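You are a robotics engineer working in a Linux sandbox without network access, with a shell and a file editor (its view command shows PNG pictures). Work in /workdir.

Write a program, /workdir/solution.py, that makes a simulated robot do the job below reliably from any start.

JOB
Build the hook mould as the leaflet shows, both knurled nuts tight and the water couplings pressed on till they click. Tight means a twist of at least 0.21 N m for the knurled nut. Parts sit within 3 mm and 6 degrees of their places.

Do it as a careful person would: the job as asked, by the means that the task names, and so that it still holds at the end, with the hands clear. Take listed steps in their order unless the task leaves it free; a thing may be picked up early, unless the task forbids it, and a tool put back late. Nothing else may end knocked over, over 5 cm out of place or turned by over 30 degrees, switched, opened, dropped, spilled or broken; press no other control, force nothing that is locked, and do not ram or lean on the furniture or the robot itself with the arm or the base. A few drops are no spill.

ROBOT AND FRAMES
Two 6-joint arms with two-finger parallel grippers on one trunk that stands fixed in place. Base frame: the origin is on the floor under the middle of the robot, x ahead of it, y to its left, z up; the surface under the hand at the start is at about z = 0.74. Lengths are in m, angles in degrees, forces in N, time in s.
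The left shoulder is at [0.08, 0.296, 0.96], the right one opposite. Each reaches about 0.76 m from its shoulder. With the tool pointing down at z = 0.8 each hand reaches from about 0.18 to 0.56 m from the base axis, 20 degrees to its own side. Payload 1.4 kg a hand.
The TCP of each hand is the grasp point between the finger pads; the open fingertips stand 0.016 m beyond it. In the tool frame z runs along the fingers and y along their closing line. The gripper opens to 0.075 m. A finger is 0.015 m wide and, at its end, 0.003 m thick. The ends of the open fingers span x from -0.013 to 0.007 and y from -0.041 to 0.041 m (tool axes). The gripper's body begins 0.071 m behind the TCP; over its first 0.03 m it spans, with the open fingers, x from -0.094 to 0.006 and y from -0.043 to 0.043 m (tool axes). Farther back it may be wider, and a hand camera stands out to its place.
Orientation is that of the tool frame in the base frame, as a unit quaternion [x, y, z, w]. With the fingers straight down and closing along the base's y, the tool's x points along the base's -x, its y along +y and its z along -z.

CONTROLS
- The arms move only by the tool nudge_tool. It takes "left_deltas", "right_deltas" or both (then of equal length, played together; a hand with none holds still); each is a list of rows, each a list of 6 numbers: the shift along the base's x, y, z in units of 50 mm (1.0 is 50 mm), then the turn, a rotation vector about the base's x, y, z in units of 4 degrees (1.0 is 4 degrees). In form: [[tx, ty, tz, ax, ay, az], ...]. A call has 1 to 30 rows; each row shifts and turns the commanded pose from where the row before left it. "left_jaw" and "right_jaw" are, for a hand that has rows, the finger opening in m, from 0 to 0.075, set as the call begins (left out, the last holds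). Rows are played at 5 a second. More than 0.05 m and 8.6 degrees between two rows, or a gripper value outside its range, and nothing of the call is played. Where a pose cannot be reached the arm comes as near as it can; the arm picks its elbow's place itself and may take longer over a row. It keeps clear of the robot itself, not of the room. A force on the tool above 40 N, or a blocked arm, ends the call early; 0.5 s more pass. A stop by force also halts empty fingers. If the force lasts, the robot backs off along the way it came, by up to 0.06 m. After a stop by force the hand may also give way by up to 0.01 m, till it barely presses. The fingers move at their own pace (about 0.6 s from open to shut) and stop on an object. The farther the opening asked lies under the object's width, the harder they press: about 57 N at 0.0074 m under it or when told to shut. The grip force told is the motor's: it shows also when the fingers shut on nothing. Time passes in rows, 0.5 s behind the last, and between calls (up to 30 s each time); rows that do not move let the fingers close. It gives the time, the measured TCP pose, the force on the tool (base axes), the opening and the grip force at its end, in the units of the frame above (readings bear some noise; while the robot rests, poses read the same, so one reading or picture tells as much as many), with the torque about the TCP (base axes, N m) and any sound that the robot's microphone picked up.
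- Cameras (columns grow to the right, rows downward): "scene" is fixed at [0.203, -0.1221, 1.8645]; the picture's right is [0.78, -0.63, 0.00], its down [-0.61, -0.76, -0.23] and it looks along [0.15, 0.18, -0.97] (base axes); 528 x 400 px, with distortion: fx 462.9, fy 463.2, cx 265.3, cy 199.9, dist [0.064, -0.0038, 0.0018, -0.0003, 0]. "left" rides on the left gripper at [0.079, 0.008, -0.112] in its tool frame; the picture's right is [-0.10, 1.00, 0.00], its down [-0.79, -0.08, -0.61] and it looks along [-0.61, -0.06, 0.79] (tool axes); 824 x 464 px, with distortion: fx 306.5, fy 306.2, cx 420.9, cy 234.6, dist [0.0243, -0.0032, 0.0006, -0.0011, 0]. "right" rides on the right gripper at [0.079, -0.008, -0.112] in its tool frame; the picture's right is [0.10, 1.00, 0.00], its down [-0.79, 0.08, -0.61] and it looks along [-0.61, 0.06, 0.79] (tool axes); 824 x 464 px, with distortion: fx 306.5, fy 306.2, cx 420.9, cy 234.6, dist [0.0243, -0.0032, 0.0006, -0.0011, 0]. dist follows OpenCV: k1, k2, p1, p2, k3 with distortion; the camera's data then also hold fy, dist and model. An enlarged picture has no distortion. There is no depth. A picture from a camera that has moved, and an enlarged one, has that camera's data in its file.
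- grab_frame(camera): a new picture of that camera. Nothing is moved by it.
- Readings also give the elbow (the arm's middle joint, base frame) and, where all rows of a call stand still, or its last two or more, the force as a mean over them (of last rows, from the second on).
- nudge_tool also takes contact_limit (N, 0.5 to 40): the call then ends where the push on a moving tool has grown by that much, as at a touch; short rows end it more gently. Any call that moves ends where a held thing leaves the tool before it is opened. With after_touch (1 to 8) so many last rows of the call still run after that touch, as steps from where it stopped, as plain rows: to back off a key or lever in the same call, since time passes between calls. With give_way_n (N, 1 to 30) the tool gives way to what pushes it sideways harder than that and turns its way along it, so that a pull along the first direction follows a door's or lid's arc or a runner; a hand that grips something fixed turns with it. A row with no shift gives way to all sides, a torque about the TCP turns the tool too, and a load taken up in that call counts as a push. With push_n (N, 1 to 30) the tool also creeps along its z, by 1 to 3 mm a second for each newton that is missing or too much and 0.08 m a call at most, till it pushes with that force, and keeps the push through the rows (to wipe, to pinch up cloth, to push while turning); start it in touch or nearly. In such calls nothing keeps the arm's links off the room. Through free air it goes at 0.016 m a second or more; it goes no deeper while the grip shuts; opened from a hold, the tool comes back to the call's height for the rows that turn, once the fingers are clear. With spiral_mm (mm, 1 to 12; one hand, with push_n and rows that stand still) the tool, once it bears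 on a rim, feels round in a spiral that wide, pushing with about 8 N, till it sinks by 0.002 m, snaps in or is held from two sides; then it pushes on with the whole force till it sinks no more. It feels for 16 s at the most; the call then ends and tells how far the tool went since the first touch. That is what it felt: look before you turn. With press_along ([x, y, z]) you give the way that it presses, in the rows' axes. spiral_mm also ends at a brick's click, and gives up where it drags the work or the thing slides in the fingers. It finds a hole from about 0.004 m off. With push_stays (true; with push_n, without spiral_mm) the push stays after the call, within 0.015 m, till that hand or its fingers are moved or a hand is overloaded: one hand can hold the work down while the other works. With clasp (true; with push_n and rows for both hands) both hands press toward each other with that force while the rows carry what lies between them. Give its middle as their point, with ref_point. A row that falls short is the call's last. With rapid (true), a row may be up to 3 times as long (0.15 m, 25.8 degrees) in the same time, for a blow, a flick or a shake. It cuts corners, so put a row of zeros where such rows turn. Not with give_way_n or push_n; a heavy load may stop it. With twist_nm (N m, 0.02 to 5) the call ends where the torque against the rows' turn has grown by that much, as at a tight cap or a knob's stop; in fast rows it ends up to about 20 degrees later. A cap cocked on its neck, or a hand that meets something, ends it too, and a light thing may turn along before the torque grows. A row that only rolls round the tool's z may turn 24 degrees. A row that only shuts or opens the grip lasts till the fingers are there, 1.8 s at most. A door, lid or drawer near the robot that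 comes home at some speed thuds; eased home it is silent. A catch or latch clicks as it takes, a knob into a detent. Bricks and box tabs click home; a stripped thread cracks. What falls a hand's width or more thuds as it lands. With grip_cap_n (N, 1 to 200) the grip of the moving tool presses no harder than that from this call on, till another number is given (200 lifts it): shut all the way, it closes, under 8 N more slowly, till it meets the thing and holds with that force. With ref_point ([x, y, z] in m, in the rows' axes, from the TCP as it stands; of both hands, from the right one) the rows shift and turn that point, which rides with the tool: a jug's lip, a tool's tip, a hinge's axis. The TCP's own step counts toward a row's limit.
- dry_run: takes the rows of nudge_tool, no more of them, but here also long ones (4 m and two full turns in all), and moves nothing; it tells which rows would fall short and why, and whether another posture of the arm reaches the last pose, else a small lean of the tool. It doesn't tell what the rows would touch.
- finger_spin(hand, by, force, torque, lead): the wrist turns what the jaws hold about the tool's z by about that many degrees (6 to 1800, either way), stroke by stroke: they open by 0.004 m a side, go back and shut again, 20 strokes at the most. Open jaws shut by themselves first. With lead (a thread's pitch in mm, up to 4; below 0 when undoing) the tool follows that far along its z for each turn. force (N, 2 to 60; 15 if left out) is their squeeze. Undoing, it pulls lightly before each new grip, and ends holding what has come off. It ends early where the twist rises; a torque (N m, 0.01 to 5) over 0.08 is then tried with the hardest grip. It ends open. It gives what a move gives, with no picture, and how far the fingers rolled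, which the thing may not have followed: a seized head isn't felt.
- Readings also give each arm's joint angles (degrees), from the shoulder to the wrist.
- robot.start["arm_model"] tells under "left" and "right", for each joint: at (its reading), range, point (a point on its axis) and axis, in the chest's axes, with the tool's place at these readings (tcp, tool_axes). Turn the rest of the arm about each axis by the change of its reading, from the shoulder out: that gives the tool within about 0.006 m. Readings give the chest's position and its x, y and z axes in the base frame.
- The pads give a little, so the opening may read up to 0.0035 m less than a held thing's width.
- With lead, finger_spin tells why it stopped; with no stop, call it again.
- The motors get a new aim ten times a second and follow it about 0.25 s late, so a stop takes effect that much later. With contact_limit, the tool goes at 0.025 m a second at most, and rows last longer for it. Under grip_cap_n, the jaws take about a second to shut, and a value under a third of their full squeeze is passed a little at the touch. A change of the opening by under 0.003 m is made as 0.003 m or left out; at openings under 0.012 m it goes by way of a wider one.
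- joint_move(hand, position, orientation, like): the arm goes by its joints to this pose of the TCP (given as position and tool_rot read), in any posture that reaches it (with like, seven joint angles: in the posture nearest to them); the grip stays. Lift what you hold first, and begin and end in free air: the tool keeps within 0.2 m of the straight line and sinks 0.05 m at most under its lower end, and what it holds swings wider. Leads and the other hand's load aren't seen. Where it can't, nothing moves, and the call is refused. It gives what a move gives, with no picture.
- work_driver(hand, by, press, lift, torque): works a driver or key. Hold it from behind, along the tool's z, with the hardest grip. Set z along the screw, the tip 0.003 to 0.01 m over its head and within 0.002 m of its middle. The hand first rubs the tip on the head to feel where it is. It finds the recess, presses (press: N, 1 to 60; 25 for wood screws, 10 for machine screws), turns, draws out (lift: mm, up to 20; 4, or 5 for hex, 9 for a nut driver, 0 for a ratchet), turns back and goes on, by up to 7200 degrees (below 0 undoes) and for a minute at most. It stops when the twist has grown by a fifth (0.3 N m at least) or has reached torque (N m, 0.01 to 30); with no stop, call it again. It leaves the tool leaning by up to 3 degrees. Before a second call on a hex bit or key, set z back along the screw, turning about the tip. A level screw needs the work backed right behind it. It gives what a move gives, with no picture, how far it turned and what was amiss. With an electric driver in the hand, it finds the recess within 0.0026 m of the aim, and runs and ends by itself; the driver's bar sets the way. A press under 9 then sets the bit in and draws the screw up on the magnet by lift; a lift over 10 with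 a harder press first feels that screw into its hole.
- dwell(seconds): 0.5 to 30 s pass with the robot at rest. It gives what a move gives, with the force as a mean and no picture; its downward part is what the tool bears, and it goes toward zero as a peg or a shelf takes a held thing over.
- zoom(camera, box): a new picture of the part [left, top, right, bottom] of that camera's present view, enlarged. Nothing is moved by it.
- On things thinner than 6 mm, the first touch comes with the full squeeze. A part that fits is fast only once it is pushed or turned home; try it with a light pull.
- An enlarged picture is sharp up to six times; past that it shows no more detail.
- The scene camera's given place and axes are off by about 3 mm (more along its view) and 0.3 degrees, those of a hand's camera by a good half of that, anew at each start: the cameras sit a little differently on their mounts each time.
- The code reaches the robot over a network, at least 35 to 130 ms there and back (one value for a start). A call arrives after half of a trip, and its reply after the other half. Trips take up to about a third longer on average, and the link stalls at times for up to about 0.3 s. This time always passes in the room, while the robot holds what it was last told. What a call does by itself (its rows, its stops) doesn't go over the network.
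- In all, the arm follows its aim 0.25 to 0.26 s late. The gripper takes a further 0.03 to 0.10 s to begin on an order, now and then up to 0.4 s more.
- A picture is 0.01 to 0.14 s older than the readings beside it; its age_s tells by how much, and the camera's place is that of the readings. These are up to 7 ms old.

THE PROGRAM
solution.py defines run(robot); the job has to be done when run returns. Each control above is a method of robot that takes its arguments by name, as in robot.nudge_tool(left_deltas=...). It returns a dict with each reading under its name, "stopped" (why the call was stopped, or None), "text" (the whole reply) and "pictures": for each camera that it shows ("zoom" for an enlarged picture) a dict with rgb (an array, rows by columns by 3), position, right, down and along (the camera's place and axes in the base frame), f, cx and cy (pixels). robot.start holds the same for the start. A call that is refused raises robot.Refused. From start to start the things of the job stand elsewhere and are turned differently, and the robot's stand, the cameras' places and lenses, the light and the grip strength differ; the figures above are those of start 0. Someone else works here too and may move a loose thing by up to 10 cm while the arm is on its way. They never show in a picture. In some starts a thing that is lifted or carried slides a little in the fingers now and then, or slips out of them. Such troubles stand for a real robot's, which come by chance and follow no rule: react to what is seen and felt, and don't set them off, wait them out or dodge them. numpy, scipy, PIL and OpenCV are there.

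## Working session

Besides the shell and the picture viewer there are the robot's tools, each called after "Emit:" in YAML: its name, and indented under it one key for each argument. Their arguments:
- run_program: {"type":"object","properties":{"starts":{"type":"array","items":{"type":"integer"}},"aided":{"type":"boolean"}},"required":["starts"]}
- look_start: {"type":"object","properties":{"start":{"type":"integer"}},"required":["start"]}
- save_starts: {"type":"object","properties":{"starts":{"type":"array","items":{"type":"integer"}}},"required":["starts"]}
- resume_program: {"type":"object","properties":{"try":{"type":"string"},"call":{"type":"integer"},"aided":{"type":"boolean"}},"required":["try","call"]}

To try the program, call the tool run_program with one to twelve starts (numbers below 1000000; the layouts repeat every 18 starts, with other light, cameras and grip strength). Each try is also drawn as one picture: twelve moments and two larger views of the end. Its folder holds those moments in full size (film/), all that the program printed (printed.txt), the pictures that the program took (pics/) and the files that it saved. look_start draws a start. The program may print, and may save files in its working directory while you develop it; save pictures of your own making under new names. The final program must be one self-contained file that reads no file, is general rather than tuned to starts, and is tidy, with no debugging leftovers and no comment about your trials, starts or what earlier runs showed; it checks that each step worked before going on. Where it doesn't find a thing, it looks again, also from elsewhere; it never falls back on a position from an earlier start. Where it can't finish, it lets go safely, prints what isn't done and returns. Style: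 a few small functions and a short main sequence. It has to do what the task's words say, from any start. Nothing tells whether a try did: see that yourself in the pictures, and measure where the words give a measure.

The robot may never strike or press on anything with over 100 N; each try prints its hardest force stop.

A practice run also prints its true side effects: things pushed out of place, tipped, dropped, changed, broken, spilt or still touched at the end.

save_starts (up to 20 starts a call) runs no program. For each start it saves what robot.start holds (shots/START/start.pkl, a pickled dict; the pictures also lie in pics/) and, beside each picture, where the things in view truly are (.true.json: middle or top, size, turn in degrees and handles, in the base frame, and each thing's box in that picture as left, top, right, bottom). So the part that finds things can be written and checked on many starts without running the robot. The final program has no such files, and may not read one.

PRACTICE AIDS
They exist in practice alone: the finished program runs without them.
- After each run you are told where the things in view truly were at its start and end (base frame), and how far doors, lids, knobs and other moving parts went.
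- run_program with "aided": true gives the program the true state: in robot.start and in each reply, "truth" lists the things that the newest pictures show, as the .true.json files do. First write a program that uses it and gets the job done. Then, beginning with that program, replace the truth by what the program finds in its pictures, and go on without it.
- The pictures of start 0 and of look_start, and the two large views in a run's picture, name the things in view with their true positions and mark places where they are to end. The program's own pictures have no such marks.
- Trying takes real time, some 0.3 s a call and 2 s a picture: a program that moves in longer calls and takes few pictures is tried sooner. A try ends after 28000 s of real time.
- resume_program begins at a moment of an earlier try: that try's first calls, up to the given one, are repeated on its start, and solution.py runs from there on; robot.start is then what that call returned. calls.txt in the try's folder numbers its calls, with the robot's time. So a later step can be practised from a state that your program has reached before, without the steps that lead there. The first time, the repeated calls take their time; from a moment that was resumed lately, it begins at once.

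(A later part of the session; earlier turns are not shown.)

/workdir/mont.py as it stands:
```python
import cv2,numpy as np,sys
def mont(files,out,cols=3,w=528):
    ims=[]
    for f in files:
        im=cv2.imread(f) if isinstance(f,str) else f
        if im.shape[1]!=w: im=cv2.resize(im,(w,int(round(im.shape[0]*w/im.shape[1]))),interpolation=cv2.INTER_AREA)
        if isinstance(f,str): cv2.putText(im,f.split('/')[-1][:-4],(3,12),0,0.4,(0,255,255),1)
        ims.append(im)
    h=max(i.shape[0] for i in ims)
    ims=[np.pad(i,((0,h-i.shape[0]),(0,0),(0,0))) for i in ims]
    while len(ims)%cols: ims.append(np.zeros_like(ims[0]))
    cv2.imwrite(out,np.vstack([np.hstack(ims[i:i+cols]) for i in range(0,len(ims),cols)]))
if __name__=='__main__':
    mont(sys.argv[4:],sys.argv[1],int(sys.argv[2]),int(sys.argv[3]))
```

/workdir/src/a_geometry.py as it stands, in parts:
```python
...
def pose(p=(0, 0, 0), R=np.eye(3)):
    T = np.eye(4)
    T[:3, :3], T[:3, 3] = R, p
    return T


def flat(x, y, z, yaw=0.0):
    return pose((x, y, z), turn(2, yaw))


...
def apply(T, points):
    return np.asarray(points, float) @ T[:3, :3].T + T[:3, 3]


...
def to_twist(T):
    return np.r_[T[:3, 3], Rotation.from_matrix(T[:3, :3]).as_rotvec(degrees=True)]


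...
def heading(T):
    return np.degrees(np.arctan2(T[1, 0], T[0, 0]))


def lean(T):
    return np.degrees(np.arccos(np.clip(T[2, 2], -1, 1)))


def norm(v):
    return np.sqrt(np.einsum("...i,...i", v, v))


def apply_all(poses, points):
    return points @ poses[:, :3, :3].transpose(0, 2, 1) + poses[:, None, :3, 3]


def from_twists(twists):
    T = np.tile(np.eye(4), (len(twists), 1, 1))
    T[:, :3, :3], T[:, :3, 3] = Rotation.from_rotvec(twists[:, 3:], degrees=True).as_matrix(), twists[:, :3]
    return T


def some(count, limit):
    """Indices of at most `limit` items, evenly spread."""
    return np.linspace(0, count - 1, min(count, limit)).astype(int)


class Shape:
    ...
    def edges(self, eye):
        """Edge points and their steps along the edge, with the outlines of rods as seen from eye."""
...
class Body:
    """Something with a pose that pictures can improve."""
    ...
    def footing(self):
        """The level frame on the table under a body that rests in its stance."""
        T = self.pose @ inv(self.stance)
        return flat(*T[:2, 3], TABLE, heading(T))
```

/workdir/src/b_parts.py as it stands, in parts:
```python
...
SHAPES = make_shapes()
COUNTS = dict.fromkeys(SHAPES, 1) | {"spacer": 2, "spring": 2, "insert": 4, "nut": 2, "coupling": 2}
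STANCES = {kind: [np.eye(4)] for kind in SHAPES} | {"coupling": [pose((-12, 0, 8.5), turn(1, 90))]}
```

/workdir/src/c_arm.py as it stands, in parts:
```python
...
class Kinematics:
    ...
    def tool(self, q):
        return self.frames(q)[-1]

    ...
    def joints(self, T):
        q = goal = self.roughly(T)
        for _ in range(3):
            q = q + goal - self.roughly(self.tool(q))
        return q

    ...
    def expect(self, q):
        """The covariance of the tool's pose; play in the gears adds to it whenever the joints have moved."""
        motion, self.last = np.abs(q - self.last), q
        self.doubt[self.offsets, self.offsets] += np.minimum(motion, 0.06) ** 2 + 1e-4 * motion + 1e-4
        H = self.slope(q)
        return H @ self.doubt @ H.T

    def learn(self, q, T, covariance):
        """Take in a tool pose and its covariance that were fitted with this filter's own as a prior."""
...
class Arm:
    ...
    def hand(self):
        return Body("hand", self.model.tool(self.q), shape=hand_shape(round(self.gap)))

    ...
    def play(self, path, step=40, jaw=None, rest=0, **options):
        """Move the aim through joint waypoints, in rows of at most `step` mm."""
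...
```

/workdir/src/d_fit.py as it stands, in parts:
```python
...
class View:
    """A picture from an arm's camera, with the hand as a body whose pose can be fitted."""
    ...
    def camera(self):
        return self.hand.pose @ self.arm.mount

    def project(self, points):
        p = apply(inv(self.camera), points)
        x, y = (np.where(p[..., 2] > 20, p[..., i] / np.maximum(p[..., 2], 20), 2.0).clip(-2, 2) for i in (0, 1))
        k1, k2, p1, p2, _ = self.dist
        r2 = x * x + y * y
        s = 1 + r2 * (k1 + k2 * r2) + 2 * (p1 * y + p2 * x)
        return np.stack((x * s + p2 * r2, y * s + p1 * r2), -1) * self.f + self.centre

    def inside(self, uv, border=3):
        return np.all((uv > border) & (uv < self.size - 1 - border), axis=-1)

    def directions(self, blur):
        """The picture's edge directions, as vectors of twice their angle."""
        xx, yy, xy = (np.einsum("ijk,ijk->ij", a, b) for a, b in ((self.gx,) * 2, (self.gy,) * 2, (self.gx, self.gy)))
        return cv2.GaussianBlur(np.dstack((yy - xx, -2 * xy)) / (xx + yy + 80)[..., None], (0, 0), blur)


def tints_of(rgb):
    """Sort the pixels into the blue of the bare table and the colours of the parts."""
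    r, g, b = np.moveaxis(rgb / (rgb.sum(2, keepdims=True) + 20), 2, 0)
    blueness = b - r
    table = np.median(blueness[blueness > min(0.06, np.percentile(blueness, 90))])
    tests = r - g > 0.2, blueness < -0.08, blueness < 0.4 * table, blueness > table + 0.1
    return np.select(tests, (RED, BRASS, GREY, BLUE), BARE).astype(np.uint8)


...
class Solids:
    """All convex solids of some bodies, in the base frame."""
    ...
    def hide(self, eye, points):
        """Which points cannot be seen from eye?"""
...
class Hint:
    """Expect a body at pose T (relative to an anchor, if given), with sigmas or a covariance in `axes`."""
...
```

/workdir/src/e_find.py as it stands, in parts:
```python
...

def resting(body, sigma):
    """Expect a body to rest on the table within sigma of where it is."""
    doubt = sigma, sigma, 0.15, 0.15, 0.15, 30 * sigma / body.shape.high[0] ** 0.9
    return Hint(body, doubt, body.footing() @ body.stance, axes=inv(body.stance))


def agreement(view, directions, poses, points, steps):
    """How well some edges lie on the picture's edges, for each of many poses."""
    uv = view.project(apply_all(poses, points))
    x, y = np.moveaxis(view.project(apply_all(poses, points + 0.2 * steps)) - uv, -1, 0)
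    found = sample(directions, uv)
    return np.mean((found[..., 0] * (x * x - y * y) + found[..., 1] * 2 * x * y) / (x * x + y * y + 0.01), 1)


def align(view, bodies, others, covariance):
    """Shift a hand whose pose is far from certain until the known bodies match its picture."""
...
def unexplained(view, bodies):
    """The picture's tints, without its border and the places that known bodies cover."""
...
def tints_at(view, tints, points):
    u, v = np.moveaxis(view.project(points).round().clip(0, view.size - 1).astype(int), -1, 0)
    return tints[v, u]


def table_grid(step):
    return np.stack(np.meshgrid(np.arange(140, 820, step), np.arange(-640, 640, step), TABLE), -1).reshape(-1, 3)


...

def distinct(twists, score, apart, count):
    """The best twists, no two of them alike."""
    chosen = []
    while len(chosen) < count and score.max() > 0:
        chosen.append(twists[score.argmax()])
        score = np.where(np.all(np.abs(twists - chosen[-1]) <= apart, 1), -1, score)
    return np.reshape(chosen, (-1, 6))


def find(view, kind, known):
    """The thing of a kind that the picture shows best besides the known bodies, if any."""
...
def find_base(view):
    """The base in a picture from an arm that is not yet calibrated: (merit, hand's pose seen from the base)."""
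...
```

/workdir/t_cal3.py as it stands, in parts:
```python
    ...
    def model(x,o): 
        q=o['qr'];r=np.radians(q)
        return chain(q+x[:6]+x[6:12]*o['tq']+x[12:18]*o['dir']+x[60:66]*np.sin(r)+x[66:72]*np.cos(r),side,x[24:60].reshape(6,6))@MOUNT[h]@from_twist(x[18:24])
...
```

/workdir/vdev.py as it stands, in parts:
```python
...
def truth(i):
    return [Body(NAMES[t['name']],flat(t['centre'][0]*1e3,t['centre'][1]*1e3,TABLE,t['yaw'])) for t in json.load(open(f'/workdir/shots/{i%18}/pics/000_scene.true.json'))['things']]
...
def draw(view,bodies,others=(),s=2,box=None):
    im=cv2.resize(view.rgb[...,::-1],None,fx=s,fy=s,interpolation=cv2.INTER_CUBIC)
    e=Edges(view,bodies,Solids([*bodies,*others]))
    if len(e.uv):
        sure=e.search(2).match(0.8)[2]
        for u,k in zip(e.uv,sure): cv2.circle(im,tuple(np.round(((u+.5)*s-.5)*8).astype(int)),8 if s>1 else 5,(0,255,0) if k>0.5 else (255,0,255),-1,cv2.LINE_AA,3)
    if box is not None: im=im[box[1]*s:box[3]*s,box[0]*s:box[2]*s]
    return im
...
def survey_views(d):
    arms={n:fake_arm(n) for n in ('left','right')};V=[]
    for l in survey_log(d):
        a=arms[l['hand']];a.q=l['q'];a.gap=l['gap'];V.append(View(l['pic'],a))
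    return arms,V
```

```bash
cd /workdir && cat > src/f_world.py <<'E'
class World:
    """What the robot believes: the base, the loose things on the table and the parts built in."""

    def __init__(self, arms):
        self.arms, self.base, self.loose, self.built = arms, None, [], {}

    def bodies(self):
        return [self.base, *self.built, *self.loose]

    def missing(self, kind):
        held = [arm.held for arm in self.arms if arm.held]
        return COUNTS[kind] - sum(b.kind == kind for b in self.bodies() + held)

    def calibrate(self, views):
        """Learn a fresh arm's errors from its views of the base, and find the things in them."""
        best = 0, None, None
        for view in views:
            best = max(best, (*find_base(view), view), key=lambda b: b[0])
            if best[0] > 50:
                break
        merit, seen_from_base, view = best
        if merit < 25:
            return False
        if self.base is None:
            T = view.hand.pose @ inv(seen_from_base)
            self.base = Body("base", flat(*T[:2, 3], TABLE, heading(T)))
        options = [self.base.pose @ flat(0, 0, 0, a) @ seen_from_base for a in (0, 180)]
        self.update([view], min(options, key=lambda T: norm(to_twist(inv(T) @ view.hand.pose))))
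        self.search(view)
        done, rest = [view], [v for v in views if v is not view]
        while rest:
            view = min(rest, key=lambda v: min(norm(v.q - d.q) for d in done))
            rest.remove(view)
            if self.update([view]):
                self.search(view)
                done.append(view)
        return True

    def update(self, views, start=None):
        """Fit the hands and everything they see; loose things that are no longer there are forgotten."""
        hands, hints = [v.hand for v in views], []
        for view in views:
            view.hand.pose, prior = view.arm.model.tool(view.q), view.arm.model.expect(view.q)
            hints.append(Hint(view.hand, prior, view.hand.pose))
            if start is not None:
                view.hand.pose = start
            elif np.trace(prior[:3, :3]) > 6:
                align(view, self.bodies(), hands, prior)
        bodies = [b for b in self.bodies() if any(v.inside(v.project(b.pose[:3, 3]), -80) for v in views) or b is self.base]
        before = {b: b.pose for b in bodies}
        hints += [resting(b, b.sigma) for b in bodies if b in self.loose]
        result = fit(views, bodies, hints, hands, reaches=(5, 3, 2))
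        share = sum(result.share[b] * result.seen[b] for b in bodies) / (sum(result.seen.values()) + 20)
        DEBUG and print('  share', round(share, 2), round(sum(result.seen.values())), [(b.kind, round(result.share[b], 2), round(result.seen[b])) for b in bodies if result.share[b] < 0.5 and result.seen[b] > 8])
        for body in set(bodies) & set(self.loose):
            if share > 0.5 and result.share[body] > 0.45:
                body.pose = body.footing() @ body.stance
                body.sigma = 0.6 + np.trace(result.covariance[body][:3, :3] / 2) ** 0.5
            else:
                body.pose = before[body]
                if share > 0.5 and result.seen[body] > 0.12 * len(body.shape.points):
                    self.loose.remove(body)
        for view in views if share > 0.5 else ():
            view.arm.model.learn(view.q, view.hand.pose, result.covariance[view.hand])
        return share > 0.5

    def search(self, view):
        for kind in SHAPES:
            while self.missing(kind) > 0:
                found = find(view, kind, [*self.bodies(), view.hand])
                good = [f for f in found if f[0] > 0.58 and f[1] > 0.1 * len(f[4].shape.points) and f[2] > 0.6 and f[3] > 0.4]
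                DEBUG and DEBUG(view, kind, found)
                if not good:
                    break
                self.loose.append(max(good, key=lambda f: (f[0] - 0.3) * f[1])[4])


DEBUG = None
E
cat > t_world.py <<'E'
from vdev import *
import vdev
LOG=[]
def dbg(view,kind,found): LOG.append((view,kind,found))
if len(sys.argv)==2: vdev.DEBUG=dbg
def compare(w,st):
    T=truth(st);G=min((T[0].pose@flat(0,0,0,a)@inv(w.base.pose) for a in (0,180)),key=lambda G:abs(heading(G)))
    out=[];used=set()
    for t in T[1:]:
        c=[(norm((G@b.pose-t.pose)[:3,3]),b) for b in w.loose if b.kind==t.kind]
        d,b=min(c,key=lambda c:c[0]) if c else (99,None)
        if d>10: out.append(f'MISS {t.kind}{t.pose[:2,3]}');continue
        used.add(b);per={'insert':360}.get(t.kind,180);e=(heading(G@b.pose)-heading(t.pose)+per/2)%per-per/2
        if t.kind in('ring','nut','bush','spring'): e=0
        if d>2 or abs(e)>2.5: out.append(f'{t.kind} {d:.1f} {e:.0f}')
    return out+[f'[{b.kind} {(G@b.pose)[:2,3].round()}]' for b in w.loose if b not in used],G
for st in map(int,sys.argv[1:]):
    arms,V=survey_views(glob.glob(f'runs/01[23]_start{st}')[0]);w=World(list(arms.values()));t=time.time()
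    for k in (0,6): 
        if not w.calibrate([V[k+i] for i in (5,1,2,0,4,3)]): print('FAIL')
    o,G=compare(w,st)
    print(st,round(time.time()-t),{k:w.missing(k) for k in SHAPES if w.missing(k)},*o)
    pickle.dump(dict(base=w.base.pose,G=G,loose=[(b.kind,b.pose,b.stance) for b in w.loose],hands=[v.hand.pose for v in V],models={n:(a.model.errors,a.model.doubt) for n,a in arms.items()}),open(f'tmp/world{st%18}.pkl','wb'))
mont([draw(v,w.bodies(),[v.hand],1) for v in V],'tmp/z.png',3,660)
E
python3 t_world.py 37
```

```text
  share 0.66 232 []
  share 0.7 499 []
  share 0.65 187 []
  share 0.71 704 []
  share 0.72 1021 [('spring', np.float64(0.49), 12)]
  share 0.71 760 []
  share 0.76 1245 []
  share 0.75 953 []
  share 0.76 253 []
  share 0.77 1171 []
  share 0.76 1155 []
  share 0.77 698 []
37 11 {} spacer 2.5 0 spring 2.3 0 pocket plate 2.1 -0 insert 2.6 -1 bush 2.1 0 ring 2.2 0 [wooden block [348. -52.]] [coupling [478. 259.]] [nut [ 324. -269.]] [coupling [301. 379.]]
```

View /workdir/tmp/z.png

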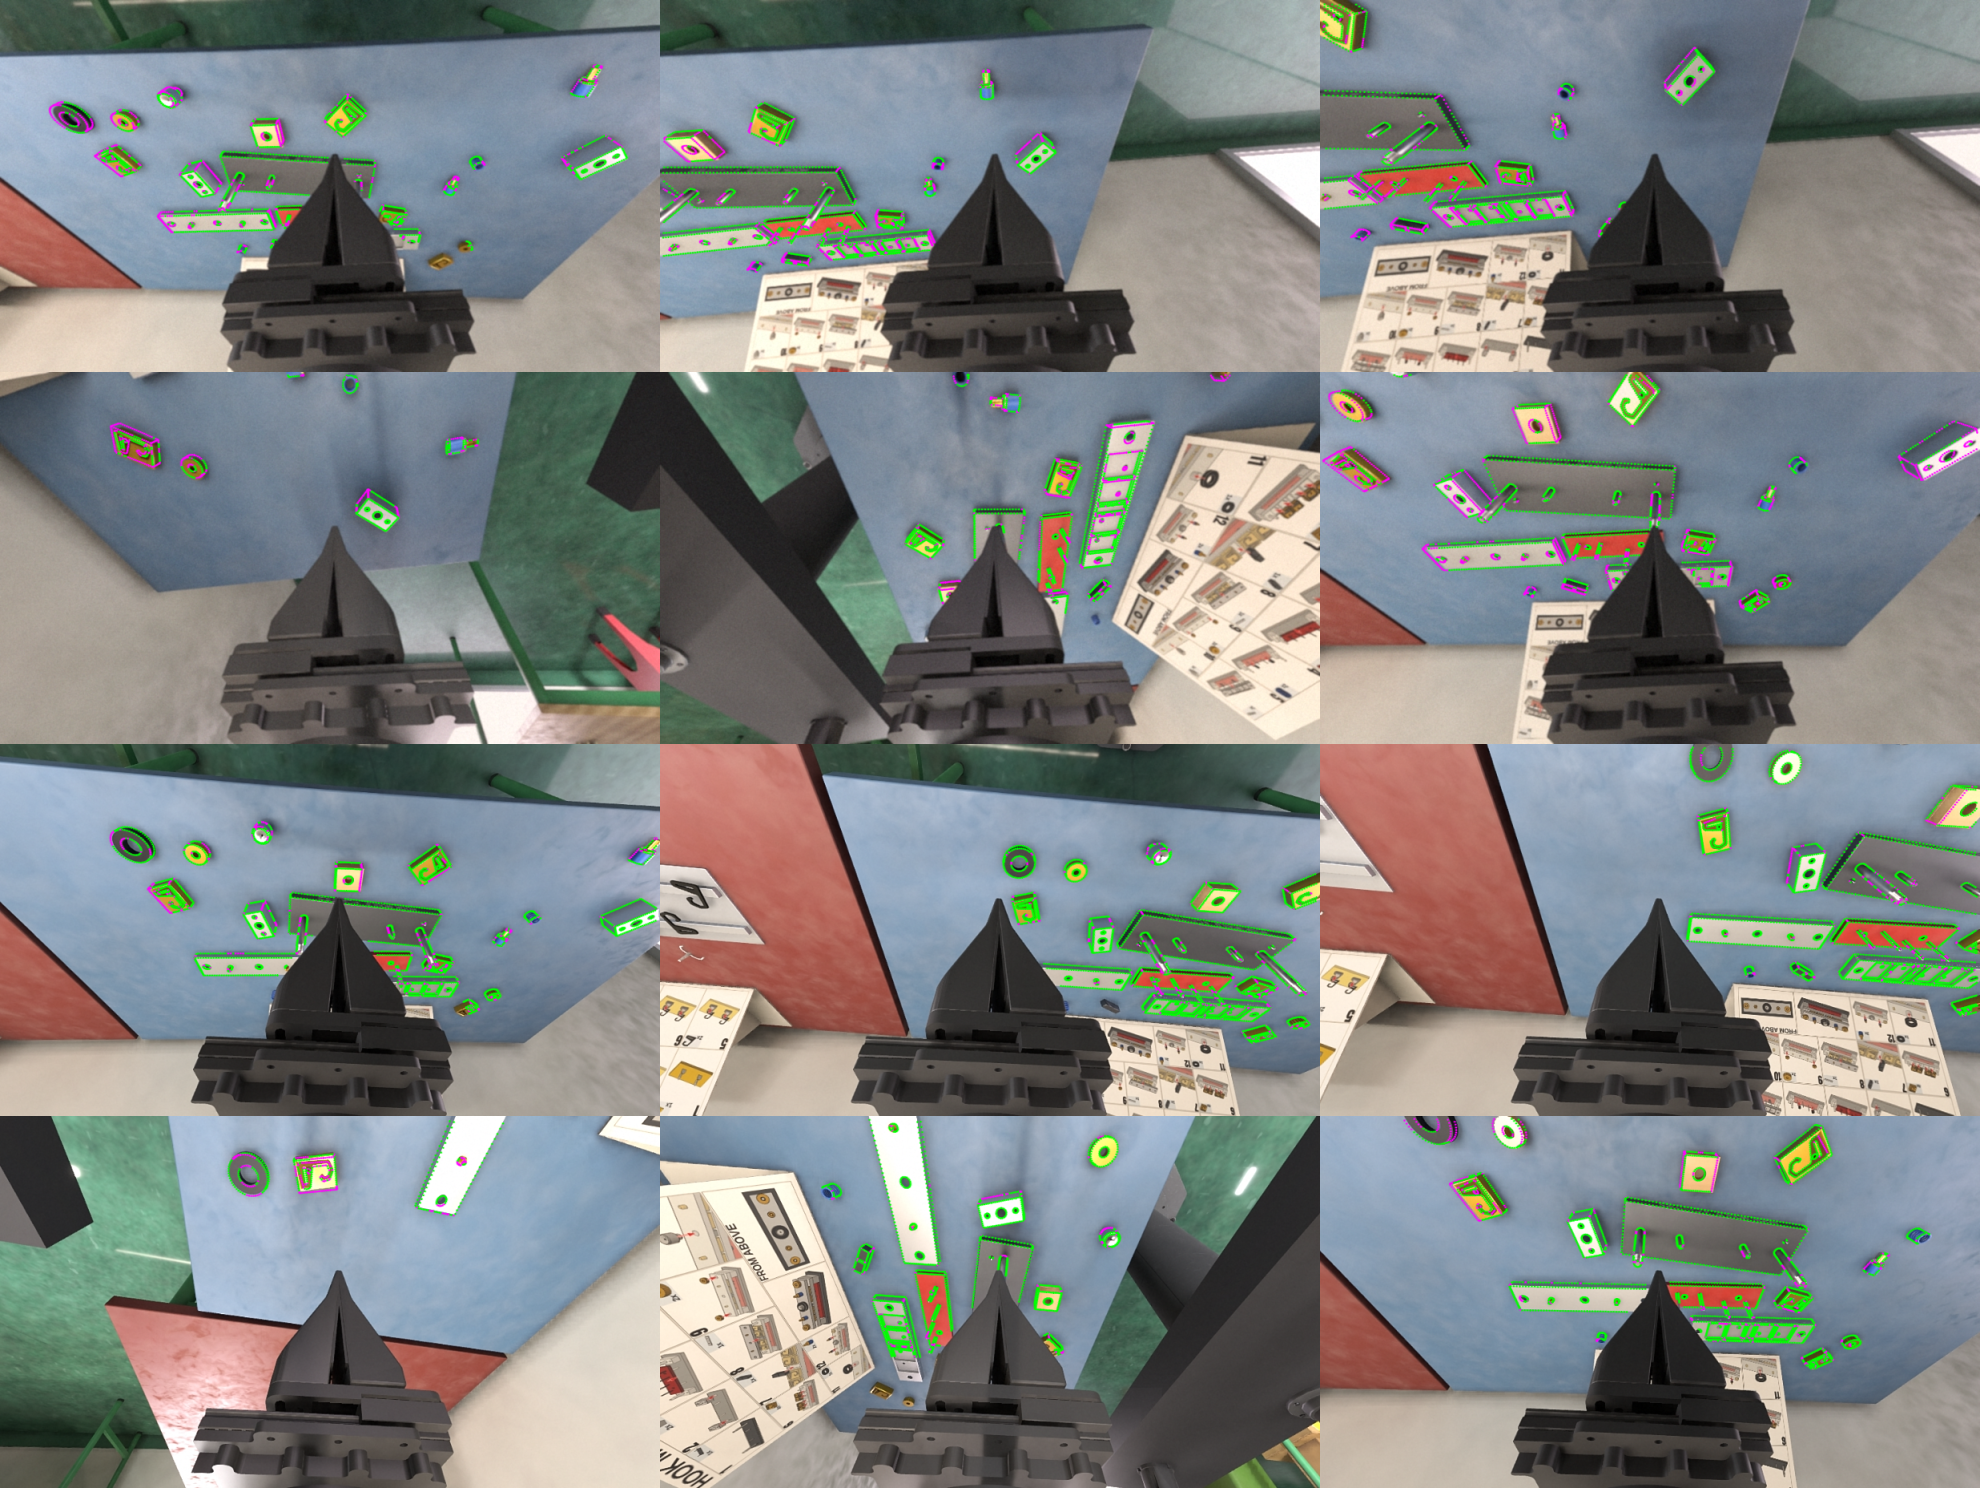

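```bash
cd /workdir
(python3 t_world.py 36 38 39 40 & python3 t_world.py 41 42 43 44; wait)
```

```text
41 9 {'coupling': 1} spacer 2.5 0 spring 2.2 0 spring 3.6 0 pocket plate 3.8 1 insert 3.7 0 insert 2.6 -1 insert 2.8 -0 insert 3.2 -0 cover plate 4.3 1 bush 2.1 0 ring 3.5 0 nut 3.0 0 [nut [ 334. -172.]] [wooden block [251.  -3.]] [coupling [306. 294.]]
42 9 {} spring 2.2 0 spring 2.5 0 pocket plate 4.3 -0 insert 2.4 1 ring 2.4 0 [wooden block [349.  -3.]] [nut [ 386. -352.]] [coupling [416. 347.]] [coupling [315. 411.]]
43 12 {'runner bar': 1, 'coupling': 1} spacer 3.6 -2 spring 3.1 0 spring 2.1 0 pocket plate 2.3 -1 MISS runner bar[636. -94.] cover plate 2.1 -1 ring 3.4 0 nut 2.1 0 [wooden block [349.  -1.]] [nut [ 479. -309.]] [coupling [665. 243.]]
44 15 {'coupling': 1} spacer 3.1 -1 spring 2.1 0 insert 2.4 -0 insert 2.0 -1 cover plate 2.7 -0 bush 2.9 0 ring 3.2 0 [wooden block [299.  -1.]] [coupling [307. 333.]] [nut [ 305. -286.]]
36 8 {} spring 2.8 0 ejector plate 2.1 0 cover plate 2.4 -0 ring 2.3 0 [wooden block [299.  48.]] [nut [ 580. -124.]] [coupling [313. 392.]] [coupling [487. 256.]]
38 10 {'coupling': 2} ejector plate 2.5 -0 insert 2.5 -0 insert 2.9 0 runner bar 2.3 -0 cover plate 2.2 -1 ring 2.4 0 [wooden block [ 349. -100.]] [nut [ 495. -504.]]
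39 10 {'cover plate': 1, 'bush': 1} spacer 4.1 -0 spacer 2.1 1 spring 2.4 0 pocket plate 3.3 1 insert 2.5 0 insert 2.9 1 insert 2.1 -0 runner bar 2.3 -1 MISS cover plate[ 496. -318.] MISS bush[548. -84.] nut 2.8 0 [wooden block [ 251. -102.]] [nut [ 241. -282.]] [coupling [281. 173.]] [coupling [424. -92.]]
40 17 {} MISS spacer[614. 179.] spring 2.3 0 pocket plate 4.1 0 insert 3.1 -1 runner bar 2.0 3 bush 2.0 0 [wooden block [398.  47.]] [coupling [342. 333.]] [nut [ 434. -293.]] [coupling [593. 254.]] [spacer [145. 206.]]
```

```bash
cd /workdir && cat >> t_world.py <<'E'
if len(sys.argv)==2:
    T=truth(st)
    for v,kind,found in LOG:
        if w.missing(kind) or kind in os.environ.get('K',''):
            for f in sorted(found,key=lambda f:-f[0])[:2]: print(V.index(v),kind,np.array(f[:4]),len(f[4].shape.points),(G@f[4].pose)[:2,3].round())
E
python3 t_world.py 39 | grep -v share; python3 t_world.py 43 | grep -v share | grep -v coupl;K=spacer python3 t_world.py 40 | grep -v share
```

```text
39 12 {'cover plate': 1, 'bush': 1} spacer 4.1 -0 spacer 2.1 1 spring 2.4 0 pocket plate 3.3 1 insert 2.5 0 insert 2.9 1 insert 2.1 -0 runner bar 2.3 -1 MISS cover plate[ 496. -318.] MISS bush[548. -84.] nut 2.8 0 [wooden block [ 251. -102.]] [nut [ 241. -282.]] [coupling [282. 173.]] [coupling [424. -92.]]
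5 cover plate [  0.79 165.6    0.78   0.76] 425 [ 496. -318.]
5 cover plate [  0.77 165.58   0.81   0.78] 425 [ 495. -309.]
5 bush [ 0.27 49.46  0.88  0.74] 106 [369. 415.]
5 bush [ 0.26 49.4   0.88  0.72] 106 [369. 415.]
0 bush [ 0.31 37.59  0.79  0.74] 106 [375. 406.]
0 bush [ 0.3  37.75  0.8   0.74] 106 [373. 407.]
3 bush [ 0.14 37.21  0.96  0.58] 106 [731. 164.]
3 bush [ 0.12 38.1   0.95  0.61] 106 [730. 163.]
2 bush [ 0.38 25.2   0.99  0.6 ] 106 [607. 152.]
2 bush [ 0.38 25.37  0.99  0.62] 106 [607. 152.]
1 bush [ 0.25 22.49  0.97  0.52] 106 [603. -59.]
1 bush [ 0.25 22.48  0.96  0.5 ] 106 [603. -59.]
4 bush [ 0.32 37.98  0.98  0.58] 106 [608. 151.]
4 bush [ 0.32 38.35  0.99  0.66] 106 [610. 159.]
11 bush [ 0.25 49.7   0.99  0.65] 106 [ 332. -255.]
11 bush [ 0.24 49.77  0.99  0.64] 106 [ 331. -254.]
6 bush [ 0.44 20.96  0.96  0.52] 106 [604. 143.]
6 bush [ 0.42 20.91  0.98  0.52] 106 [604. 143.]
9 bush [ 0.42 45.17  0.99  0.57] 106 [ 603. -234.]
9 bush [ 0.42 45.89  0.98  0.57] 106 [ 603. -234.]
8 bush [ 0.36 25.71  0.98  0.58] 106 [ 606. -234.]
8 bush [ 0.35 25.77  0.98  0.6 ] 106 [ 605. -235.]
7 bush [ 0.28 21.43  0.99  0.56] 106 [ 605. -205.]
7 bush [ 0.27 21.49  0.99  0.55] 106 [ 605. -202.]
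10 cover plate [  0.56 127.06   0.7    0.42] 425 [ 631. -218.]
10 cover plate [  0.42 146.41   0.77   0.36] 425 [627. -37.]
10 bush [ 0.38 44.31  0.98  0.6 ] 106 [ 606. -235.]
10 bush [ 0.26 36.78  1.    0.64] 106 [ 495. -211.]
2 runner bar [ 0.4  28.55  0.91  0.53] 144 [713.  64.]
2 runner bar [ 0.38 28.41  0.97  0.47] 144 [715.  63.]
1 runner bar [ 0.4  54.78  0.65  0.76] 144 [210.  58.]
1 runner bar [ 0.4  54.83  0.69  0.82] 144 [210.  57.]
5 runner bar [ 0.47 23.82  1.    0.33] 144 [ 756. -238.]
5 runner bar [ 0.47 23.89  1.    0.34] 144 [ 753. -237.]
0 runner bar [ 0.43 56.65  0.7   0.74] 144 [ 209. -134.]
0 runner bar [ 0.43 56.64  0.72  0.74] 144 [ 209. -134.]
3 runner bar [ 0.53 48.42  0.73  0.63] 144 [720. 189.]
3 runner bar [ 0.53 44.67  0.73  0.7 ] 144 [743. 204.]
4 runner bar [ 0.5  57.7   0.96  0.62] 144 [724. 187.]
4 runner bar [ 0.49 56.65  0.97  0.6 ] 144 [721. 188.]
11 runner bar [ 0.44 25.61  0.94  0.48] 144 [717. 177.]
11 runner bar [ 0.42 25.09  0.99  0.42] 144 [718. 158.]
6 runner bar [ 0.4  38.21  0.55  0.65] 144 [ 180. -319.]
6 runner bar [ 0.37 66.36  0.54  0.71] 144 [ 182. -357.]
9 runner bar [ 0.31 49.15  0.97  0.57] 144 [ 763. -208.]
9 runner bar [ 0.29 50.7   0.99  0.57] 144 [ 768. -208.]
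8 runner bar [ 0.43 27.7   1.    0.38] 144 [706. -47.]
8 runner bar [ 0.41 27.55  1.    0.38] 144 [706. -45.]
7 runner bar [ 0.42 38.28  0.54  0.77] 144 [ 200. -468.]
7 runner bar [ 0.42 38.28  0.51  0.77] 144 [ 200. -468.]
10 runner bar [ 0.42 49.44  1.    0.6 ] 144 [ 695. -183.]
10 runner bar [ 0.42 48.19  1.    0.44] 144 [ 711. -196.]
40 19 {} MISS spacer[614. 179.] spring 2.3 0 pocket plate 4.1 0 insert 3.1 -1 runner bar 2.0 3 bush 2.1 0 [wooden block [398.  47.]] [coupling [342. 333.]] [nut [ 434. -294.]] [coupling [593. 254.]] [spacer [145. 208.]]
2 spacer [ 0.39 45.59  0.91  0.52] 237 [739.  35.]
2 spacer [ 0.38 45.71  0.87  0.54] 237 [737.  37.]
1 spacer [ 0.24 59.1   0.92  0.57] 237 [171. 253.]
1 spacer [ 0.22 62.8   0.91  0.55] 237 [172. 244.]
5 spacer [ 0.7  54.75  0.37  0.78] 237 [560. -88.]
5 spacer [ 0.7  54.76  0.43  0.78] 237 [559. -88.]
0 spacer [ 0.73 32.32  0.54  0.63] 237 [ 145. -222.]
0 spacer [ 0.65 34.61  0.38  0.72] 237 [559. -89.]
3 spacer [ 0.38 72.17  0.96  0.54] 237 [725. 333.]
3 spacer [ 0.38 76.7   0.98  0.48] 237 [729. 331.]
4 spacer [ 0.8  76.59  0.57  0.74] 237 [612. 181.]
4 spacer [ 0.8  76.59  0.54  0.74] 237 [612. 181.]
11 spacer [ 0.66 48.52  0.37  0.8 ] 237 [612. 180.]
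11 spacer [ 0.66 48.53  0.4   0.8 ] 237 [612. 180.]
6 spacer [ 0.63 48.5   0.69  0.59] 237 [145. 208.]
6 spacer [ 0.63 48.58  0.69  0.59] 237 [145. 208.]
6 spacer [ 0.24 85.21  0.49  0.86] 237 [ 250. -298.]
6 spacer [  0.21 102.09   0.32   0.88] 237 [ 263. -423.]
9 spacer [ 0.15 99.58  0.57  0.62] 237 [ 129. -395.]
9 spacer [  0.15 104.64   0.62   0.65] 237 [ 129. -380.]
8 spacer [ 0.75 52.35  0.66  0.82] 237 [560. -91.]
8 spacer [ 0.75 52.35  0.59  0.82] 237 [560. -91.]
```

```bash
cd /workdir && python3 - <<'E'
s=open('src/b_parts.py').read()
s=s.replace('STANCES =','''TURNS = dict.fromkeys(SHAPES, 180) | dict.fromkeys(("ring", "nut", "bush", "spring", "coupling"), 0) | {"insert": 360}
STANCES =''')
open('src/b_parts.py','w').write(s)
s=open('src/d_fit.py').read()
s=s.replace('blueness < 0.4 * table,','(blueness < 0.4 * table) | (g > b),')
open('src/d_fit.py','w').write(s)
s=open('src/e_find.py').read()
a=s.index('def table_grid');b=s.index('def distinct')
s=s[:a]+'''def open_table(view):
    """Which cells of GRID are not part of something big that is no table, like the floor or the leaflet."""
    foreign = np.uint8(tints_at(view, view.tints, GRID) != BARE)
    return cv2.dilate(cv2.erode(foreign, np.ones((21, 21))), np.ones((23, 23))) == 0


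def likeness(view, tints, shape, stance, poses, count):
    """For each footing: the share of the shape's top that shows its tints, and of its surroundings that is table."""
    skin = apply(stance, shape.skin)
    pick = np.flatnonzero(skin[:, 2] >= np.percentile(skin[:, 2], 65) - 0.1)
    pick = pick[some(len(pick), count)]
    middle, half = (skin.max(0) + skin.min(0)) / 2, np.ptp(skin, axis=0) / 2
    inner = middle + (skin[pick] - middle) * np.maximum(1 - 2 / half, 0.7)
    a = np.linspace(0, 2 * np.pi, count // 2, endpoint=False)
    around = (middle + (half + 9) * (1.3 * np.c_[np.cos(a), np.sin(a), 0 * a]).clip(-1, 1)) * (1, 1, 0)
    on, off = (tints_at(view, tints, apply_all(poses, p)) for p in (inner, around))
    return np.mean((on == shape.tints[pick]) + 0.4 * (on == UNSEEN), 1), np.mean((off == BARE) + 0.5 * (off == UNSEEN), 1)


def candidates(view, tints, kind, stance):
    """The few places on the table where a thing of this kind would best explain the picture."""
    shape, above = SHAPES[kind], 1e3 * stance[2, :3]
    near = norm(GRID - view.camera[:3, 3]) < 1.9 * (view.camera[2, 3] - TABLE)
    height = np.percentile(apply(stance, shape.skin)[:, 2], 65)
    seeds = GRID[near & open_table(view) & (tints_at(view, tints, GRID + (0, 0, height)) == shape.tint)]
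    period = TURNS[kind] if lean(stance) < 1 else 360
    twists = np.repeat(np.c_[seeds, 0 * seeds][some(len(seeds), 1000)], 12 if period else 1, 0)
    twists[:, 5] = RANDOM.uniform(0, period, len(twists))
    points, steps = shape.edges(above)
    pick = np.flatnonzero(~Solids([Body(kind, np.eye(4))]).hide(above, points))
    pick = pick[some(len(pick), 80)]
    points, steps = apply(stance, points[pick]), steps[pick] @ stance[:3, :3].T
    wander = np.array([4, 4, 0, 0, 0, min(300 / shape.high[0], 15, period)])
    for blur, keep, scale in ((0, 60, 1), (2.5, 30, 0.5), (1.5, 12, 0.25), (1.0, 4, 0)):
        if not len(twists):
            return []
        poses = from_twists(twists)
        colour, bare = likeness(view, tints, shape, stance, poses, 48 if blur else 24)
        score = colour + 0.7 * bare + (blur and 1.5 * blur * agreement(view, view.directions(blur), poses, points, steps))
        best = distinct(twists, np.where((colour > 0.4) & (bare > 0.3), score, -1), 3 * wander * max(scale, 0.5), keep)
        twists = np.repeat(best, 25 if scale else 1, 0)
        twists += scale * wander * RANDOM.normal(size=twists.shape)
    return [Body(kind, T @ stance, stance) for T in from_twists(twists)]


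'''+s[b:]
s=s.replace('def resting(','''GRID = np.stack(np.meshgrid(np.arange(140, 820, 5), np.arange(-640, 640, 5), TABLE), -1)[:, :, 0]


def resting(''')
open('src/e_find.py','w').write(s)
E
cat > solution.py <<'E'
import sys
sys.path.insert(0,'/workdir')
from vdev import *
def park(a): return np.array([30*a.side,-20,75,85,0,0.])
def run(robot):
    arms=[Arm(robot,n) for n in ('left','right')]
    arms[1].play([park(arms[1])],jaw=0)
    log=[];w=World(arms);zl=[]
    st=int(os.getcwd().split('start')[-1])
    for a in arms:
        s=a.side;V=[]
        for x,y,yaw in ((250,90,0),(250,370,0),(380,390,0),(430,420,-90),(430,220,-90),(360,110,0)):
            q=a.model.joints(flat(x,y*s,980,yaw*s)@DOWN)
            if not a.play([q],jaw=0): print(a.name,x,y,a.reply['stopped'])
            p=robot.grab_frame(camera=a.name)['pictures'][a.name];V.append(View(p,a))
            log.append(dict(hand=a.name,q=a.q,aim=a.aim,gap=a.gap,pic={k:v for k,v in p.items() if k!='rgb'}))
        a.play([park(a)])
        if st==45: w.calibrate(V[::-1])
    pickle.dump(log,open('log.pkl','wb'))
    if st!=45: return
    for a in arms:
        s=a.side
        for x,y,yaw in ((250,100,0),(250,300,0),(400,330,-90),(400,150,-60)):
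            a.play([a.model.joints(flat(x,y*s,885,yaw*s)@DOWN)],jaw=0)
            p=robot.grab_frame(camera=a.name)['pictures'][a.name];v=View(p,a);w.update([v]);w.search(v)
            tints=unexplained(v,[v.hand]);Z=[]
            for b in w.bodies():
                for c in ([(106,0,50),(-106,0,50),(49,0,30),(106,19,14)] if b.kind=='base' else [(40,0,25)] if 'plate' in b.kind else [(0,0,10)]):
                    P=apply(b.pose,c);u=v.project(P)
                    if v.inside(u,40) and tints_at(v,tints,P[None])[0]!=UNSEEN and norm(P-v.camera[:3,3])<370 and len(Z)<9:
                        z=robot.zoom(camera=a.name,box=[int(u[0]-68),int(u[1]-39),int(u[0]+69),int(u[1]+39)])['pictures']['zoom'];Z.append((b.kind,z))
            zl.append(dict(hand=a.name,pose=v.hand.pose,pic=p,zooms=Z))
        a.play([park(a)])
    pickle.dump((zl,[(b.kind,b.pose,b.stance) for b in w.bodies()]),open('zoom.pkl','wb'))
E
(python3 t_world.py 36 38 39 40 & python3 t_world.py 41 42 43 44; wait) | sed 's/[a-z ]* [0-9]\.[0-9] -\?[0-9]//g'
```

```text
41 9 {'coupling': 1} [nut [ 334. -172.]] [wooden block [251.  -3.]] [coupling [306. 294.]]
42 17 {} [wooden block [349.  -3.]] [coupling [314. 412.]] [coupling [417. 347.]] [nut [ 386. -352.]]
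43 11 {} [wooden block [349.  -1.]] [nut [ 479. -309.]] [coupling [444. 183.]] [coupling [665. 244.]]
44 14 {} [wooden block [299.  -1.]] [nut [ 305. -286.]] [coupling [308. 333.]] [coupling [460. 206.]]
36 8 {'coupling': 1} [wooden block [299.  48.]] [nut [ 580. -124.]] [coupling [313. 392.]]
FAIL
38 16 {'coupling': 2, 'nut': 1} MISS nut[600. 385.] [wooden block [ 349. -101.]] [nut [ 495. -504.]]
39 10 {'cover plate': 1, 'ring': 1} MISS cover plate[ 496. -318.] MISS ring[ 394. -334.] [wooden block [ 251. -102.]] [nut [ 242. -282.]] [coupling [281. 173.]] [coupling [424. -92.]]
40 22 {'ejector plate': 1} MISS ejector plate[646.  31.] MISS runner bar[463. 363.] [wooden block [398.  46.]] [coupling [343. 334.]] [nut [ 434. -293.]] [runner bar [266. 619.]] [coupling [593. 254.]]
```

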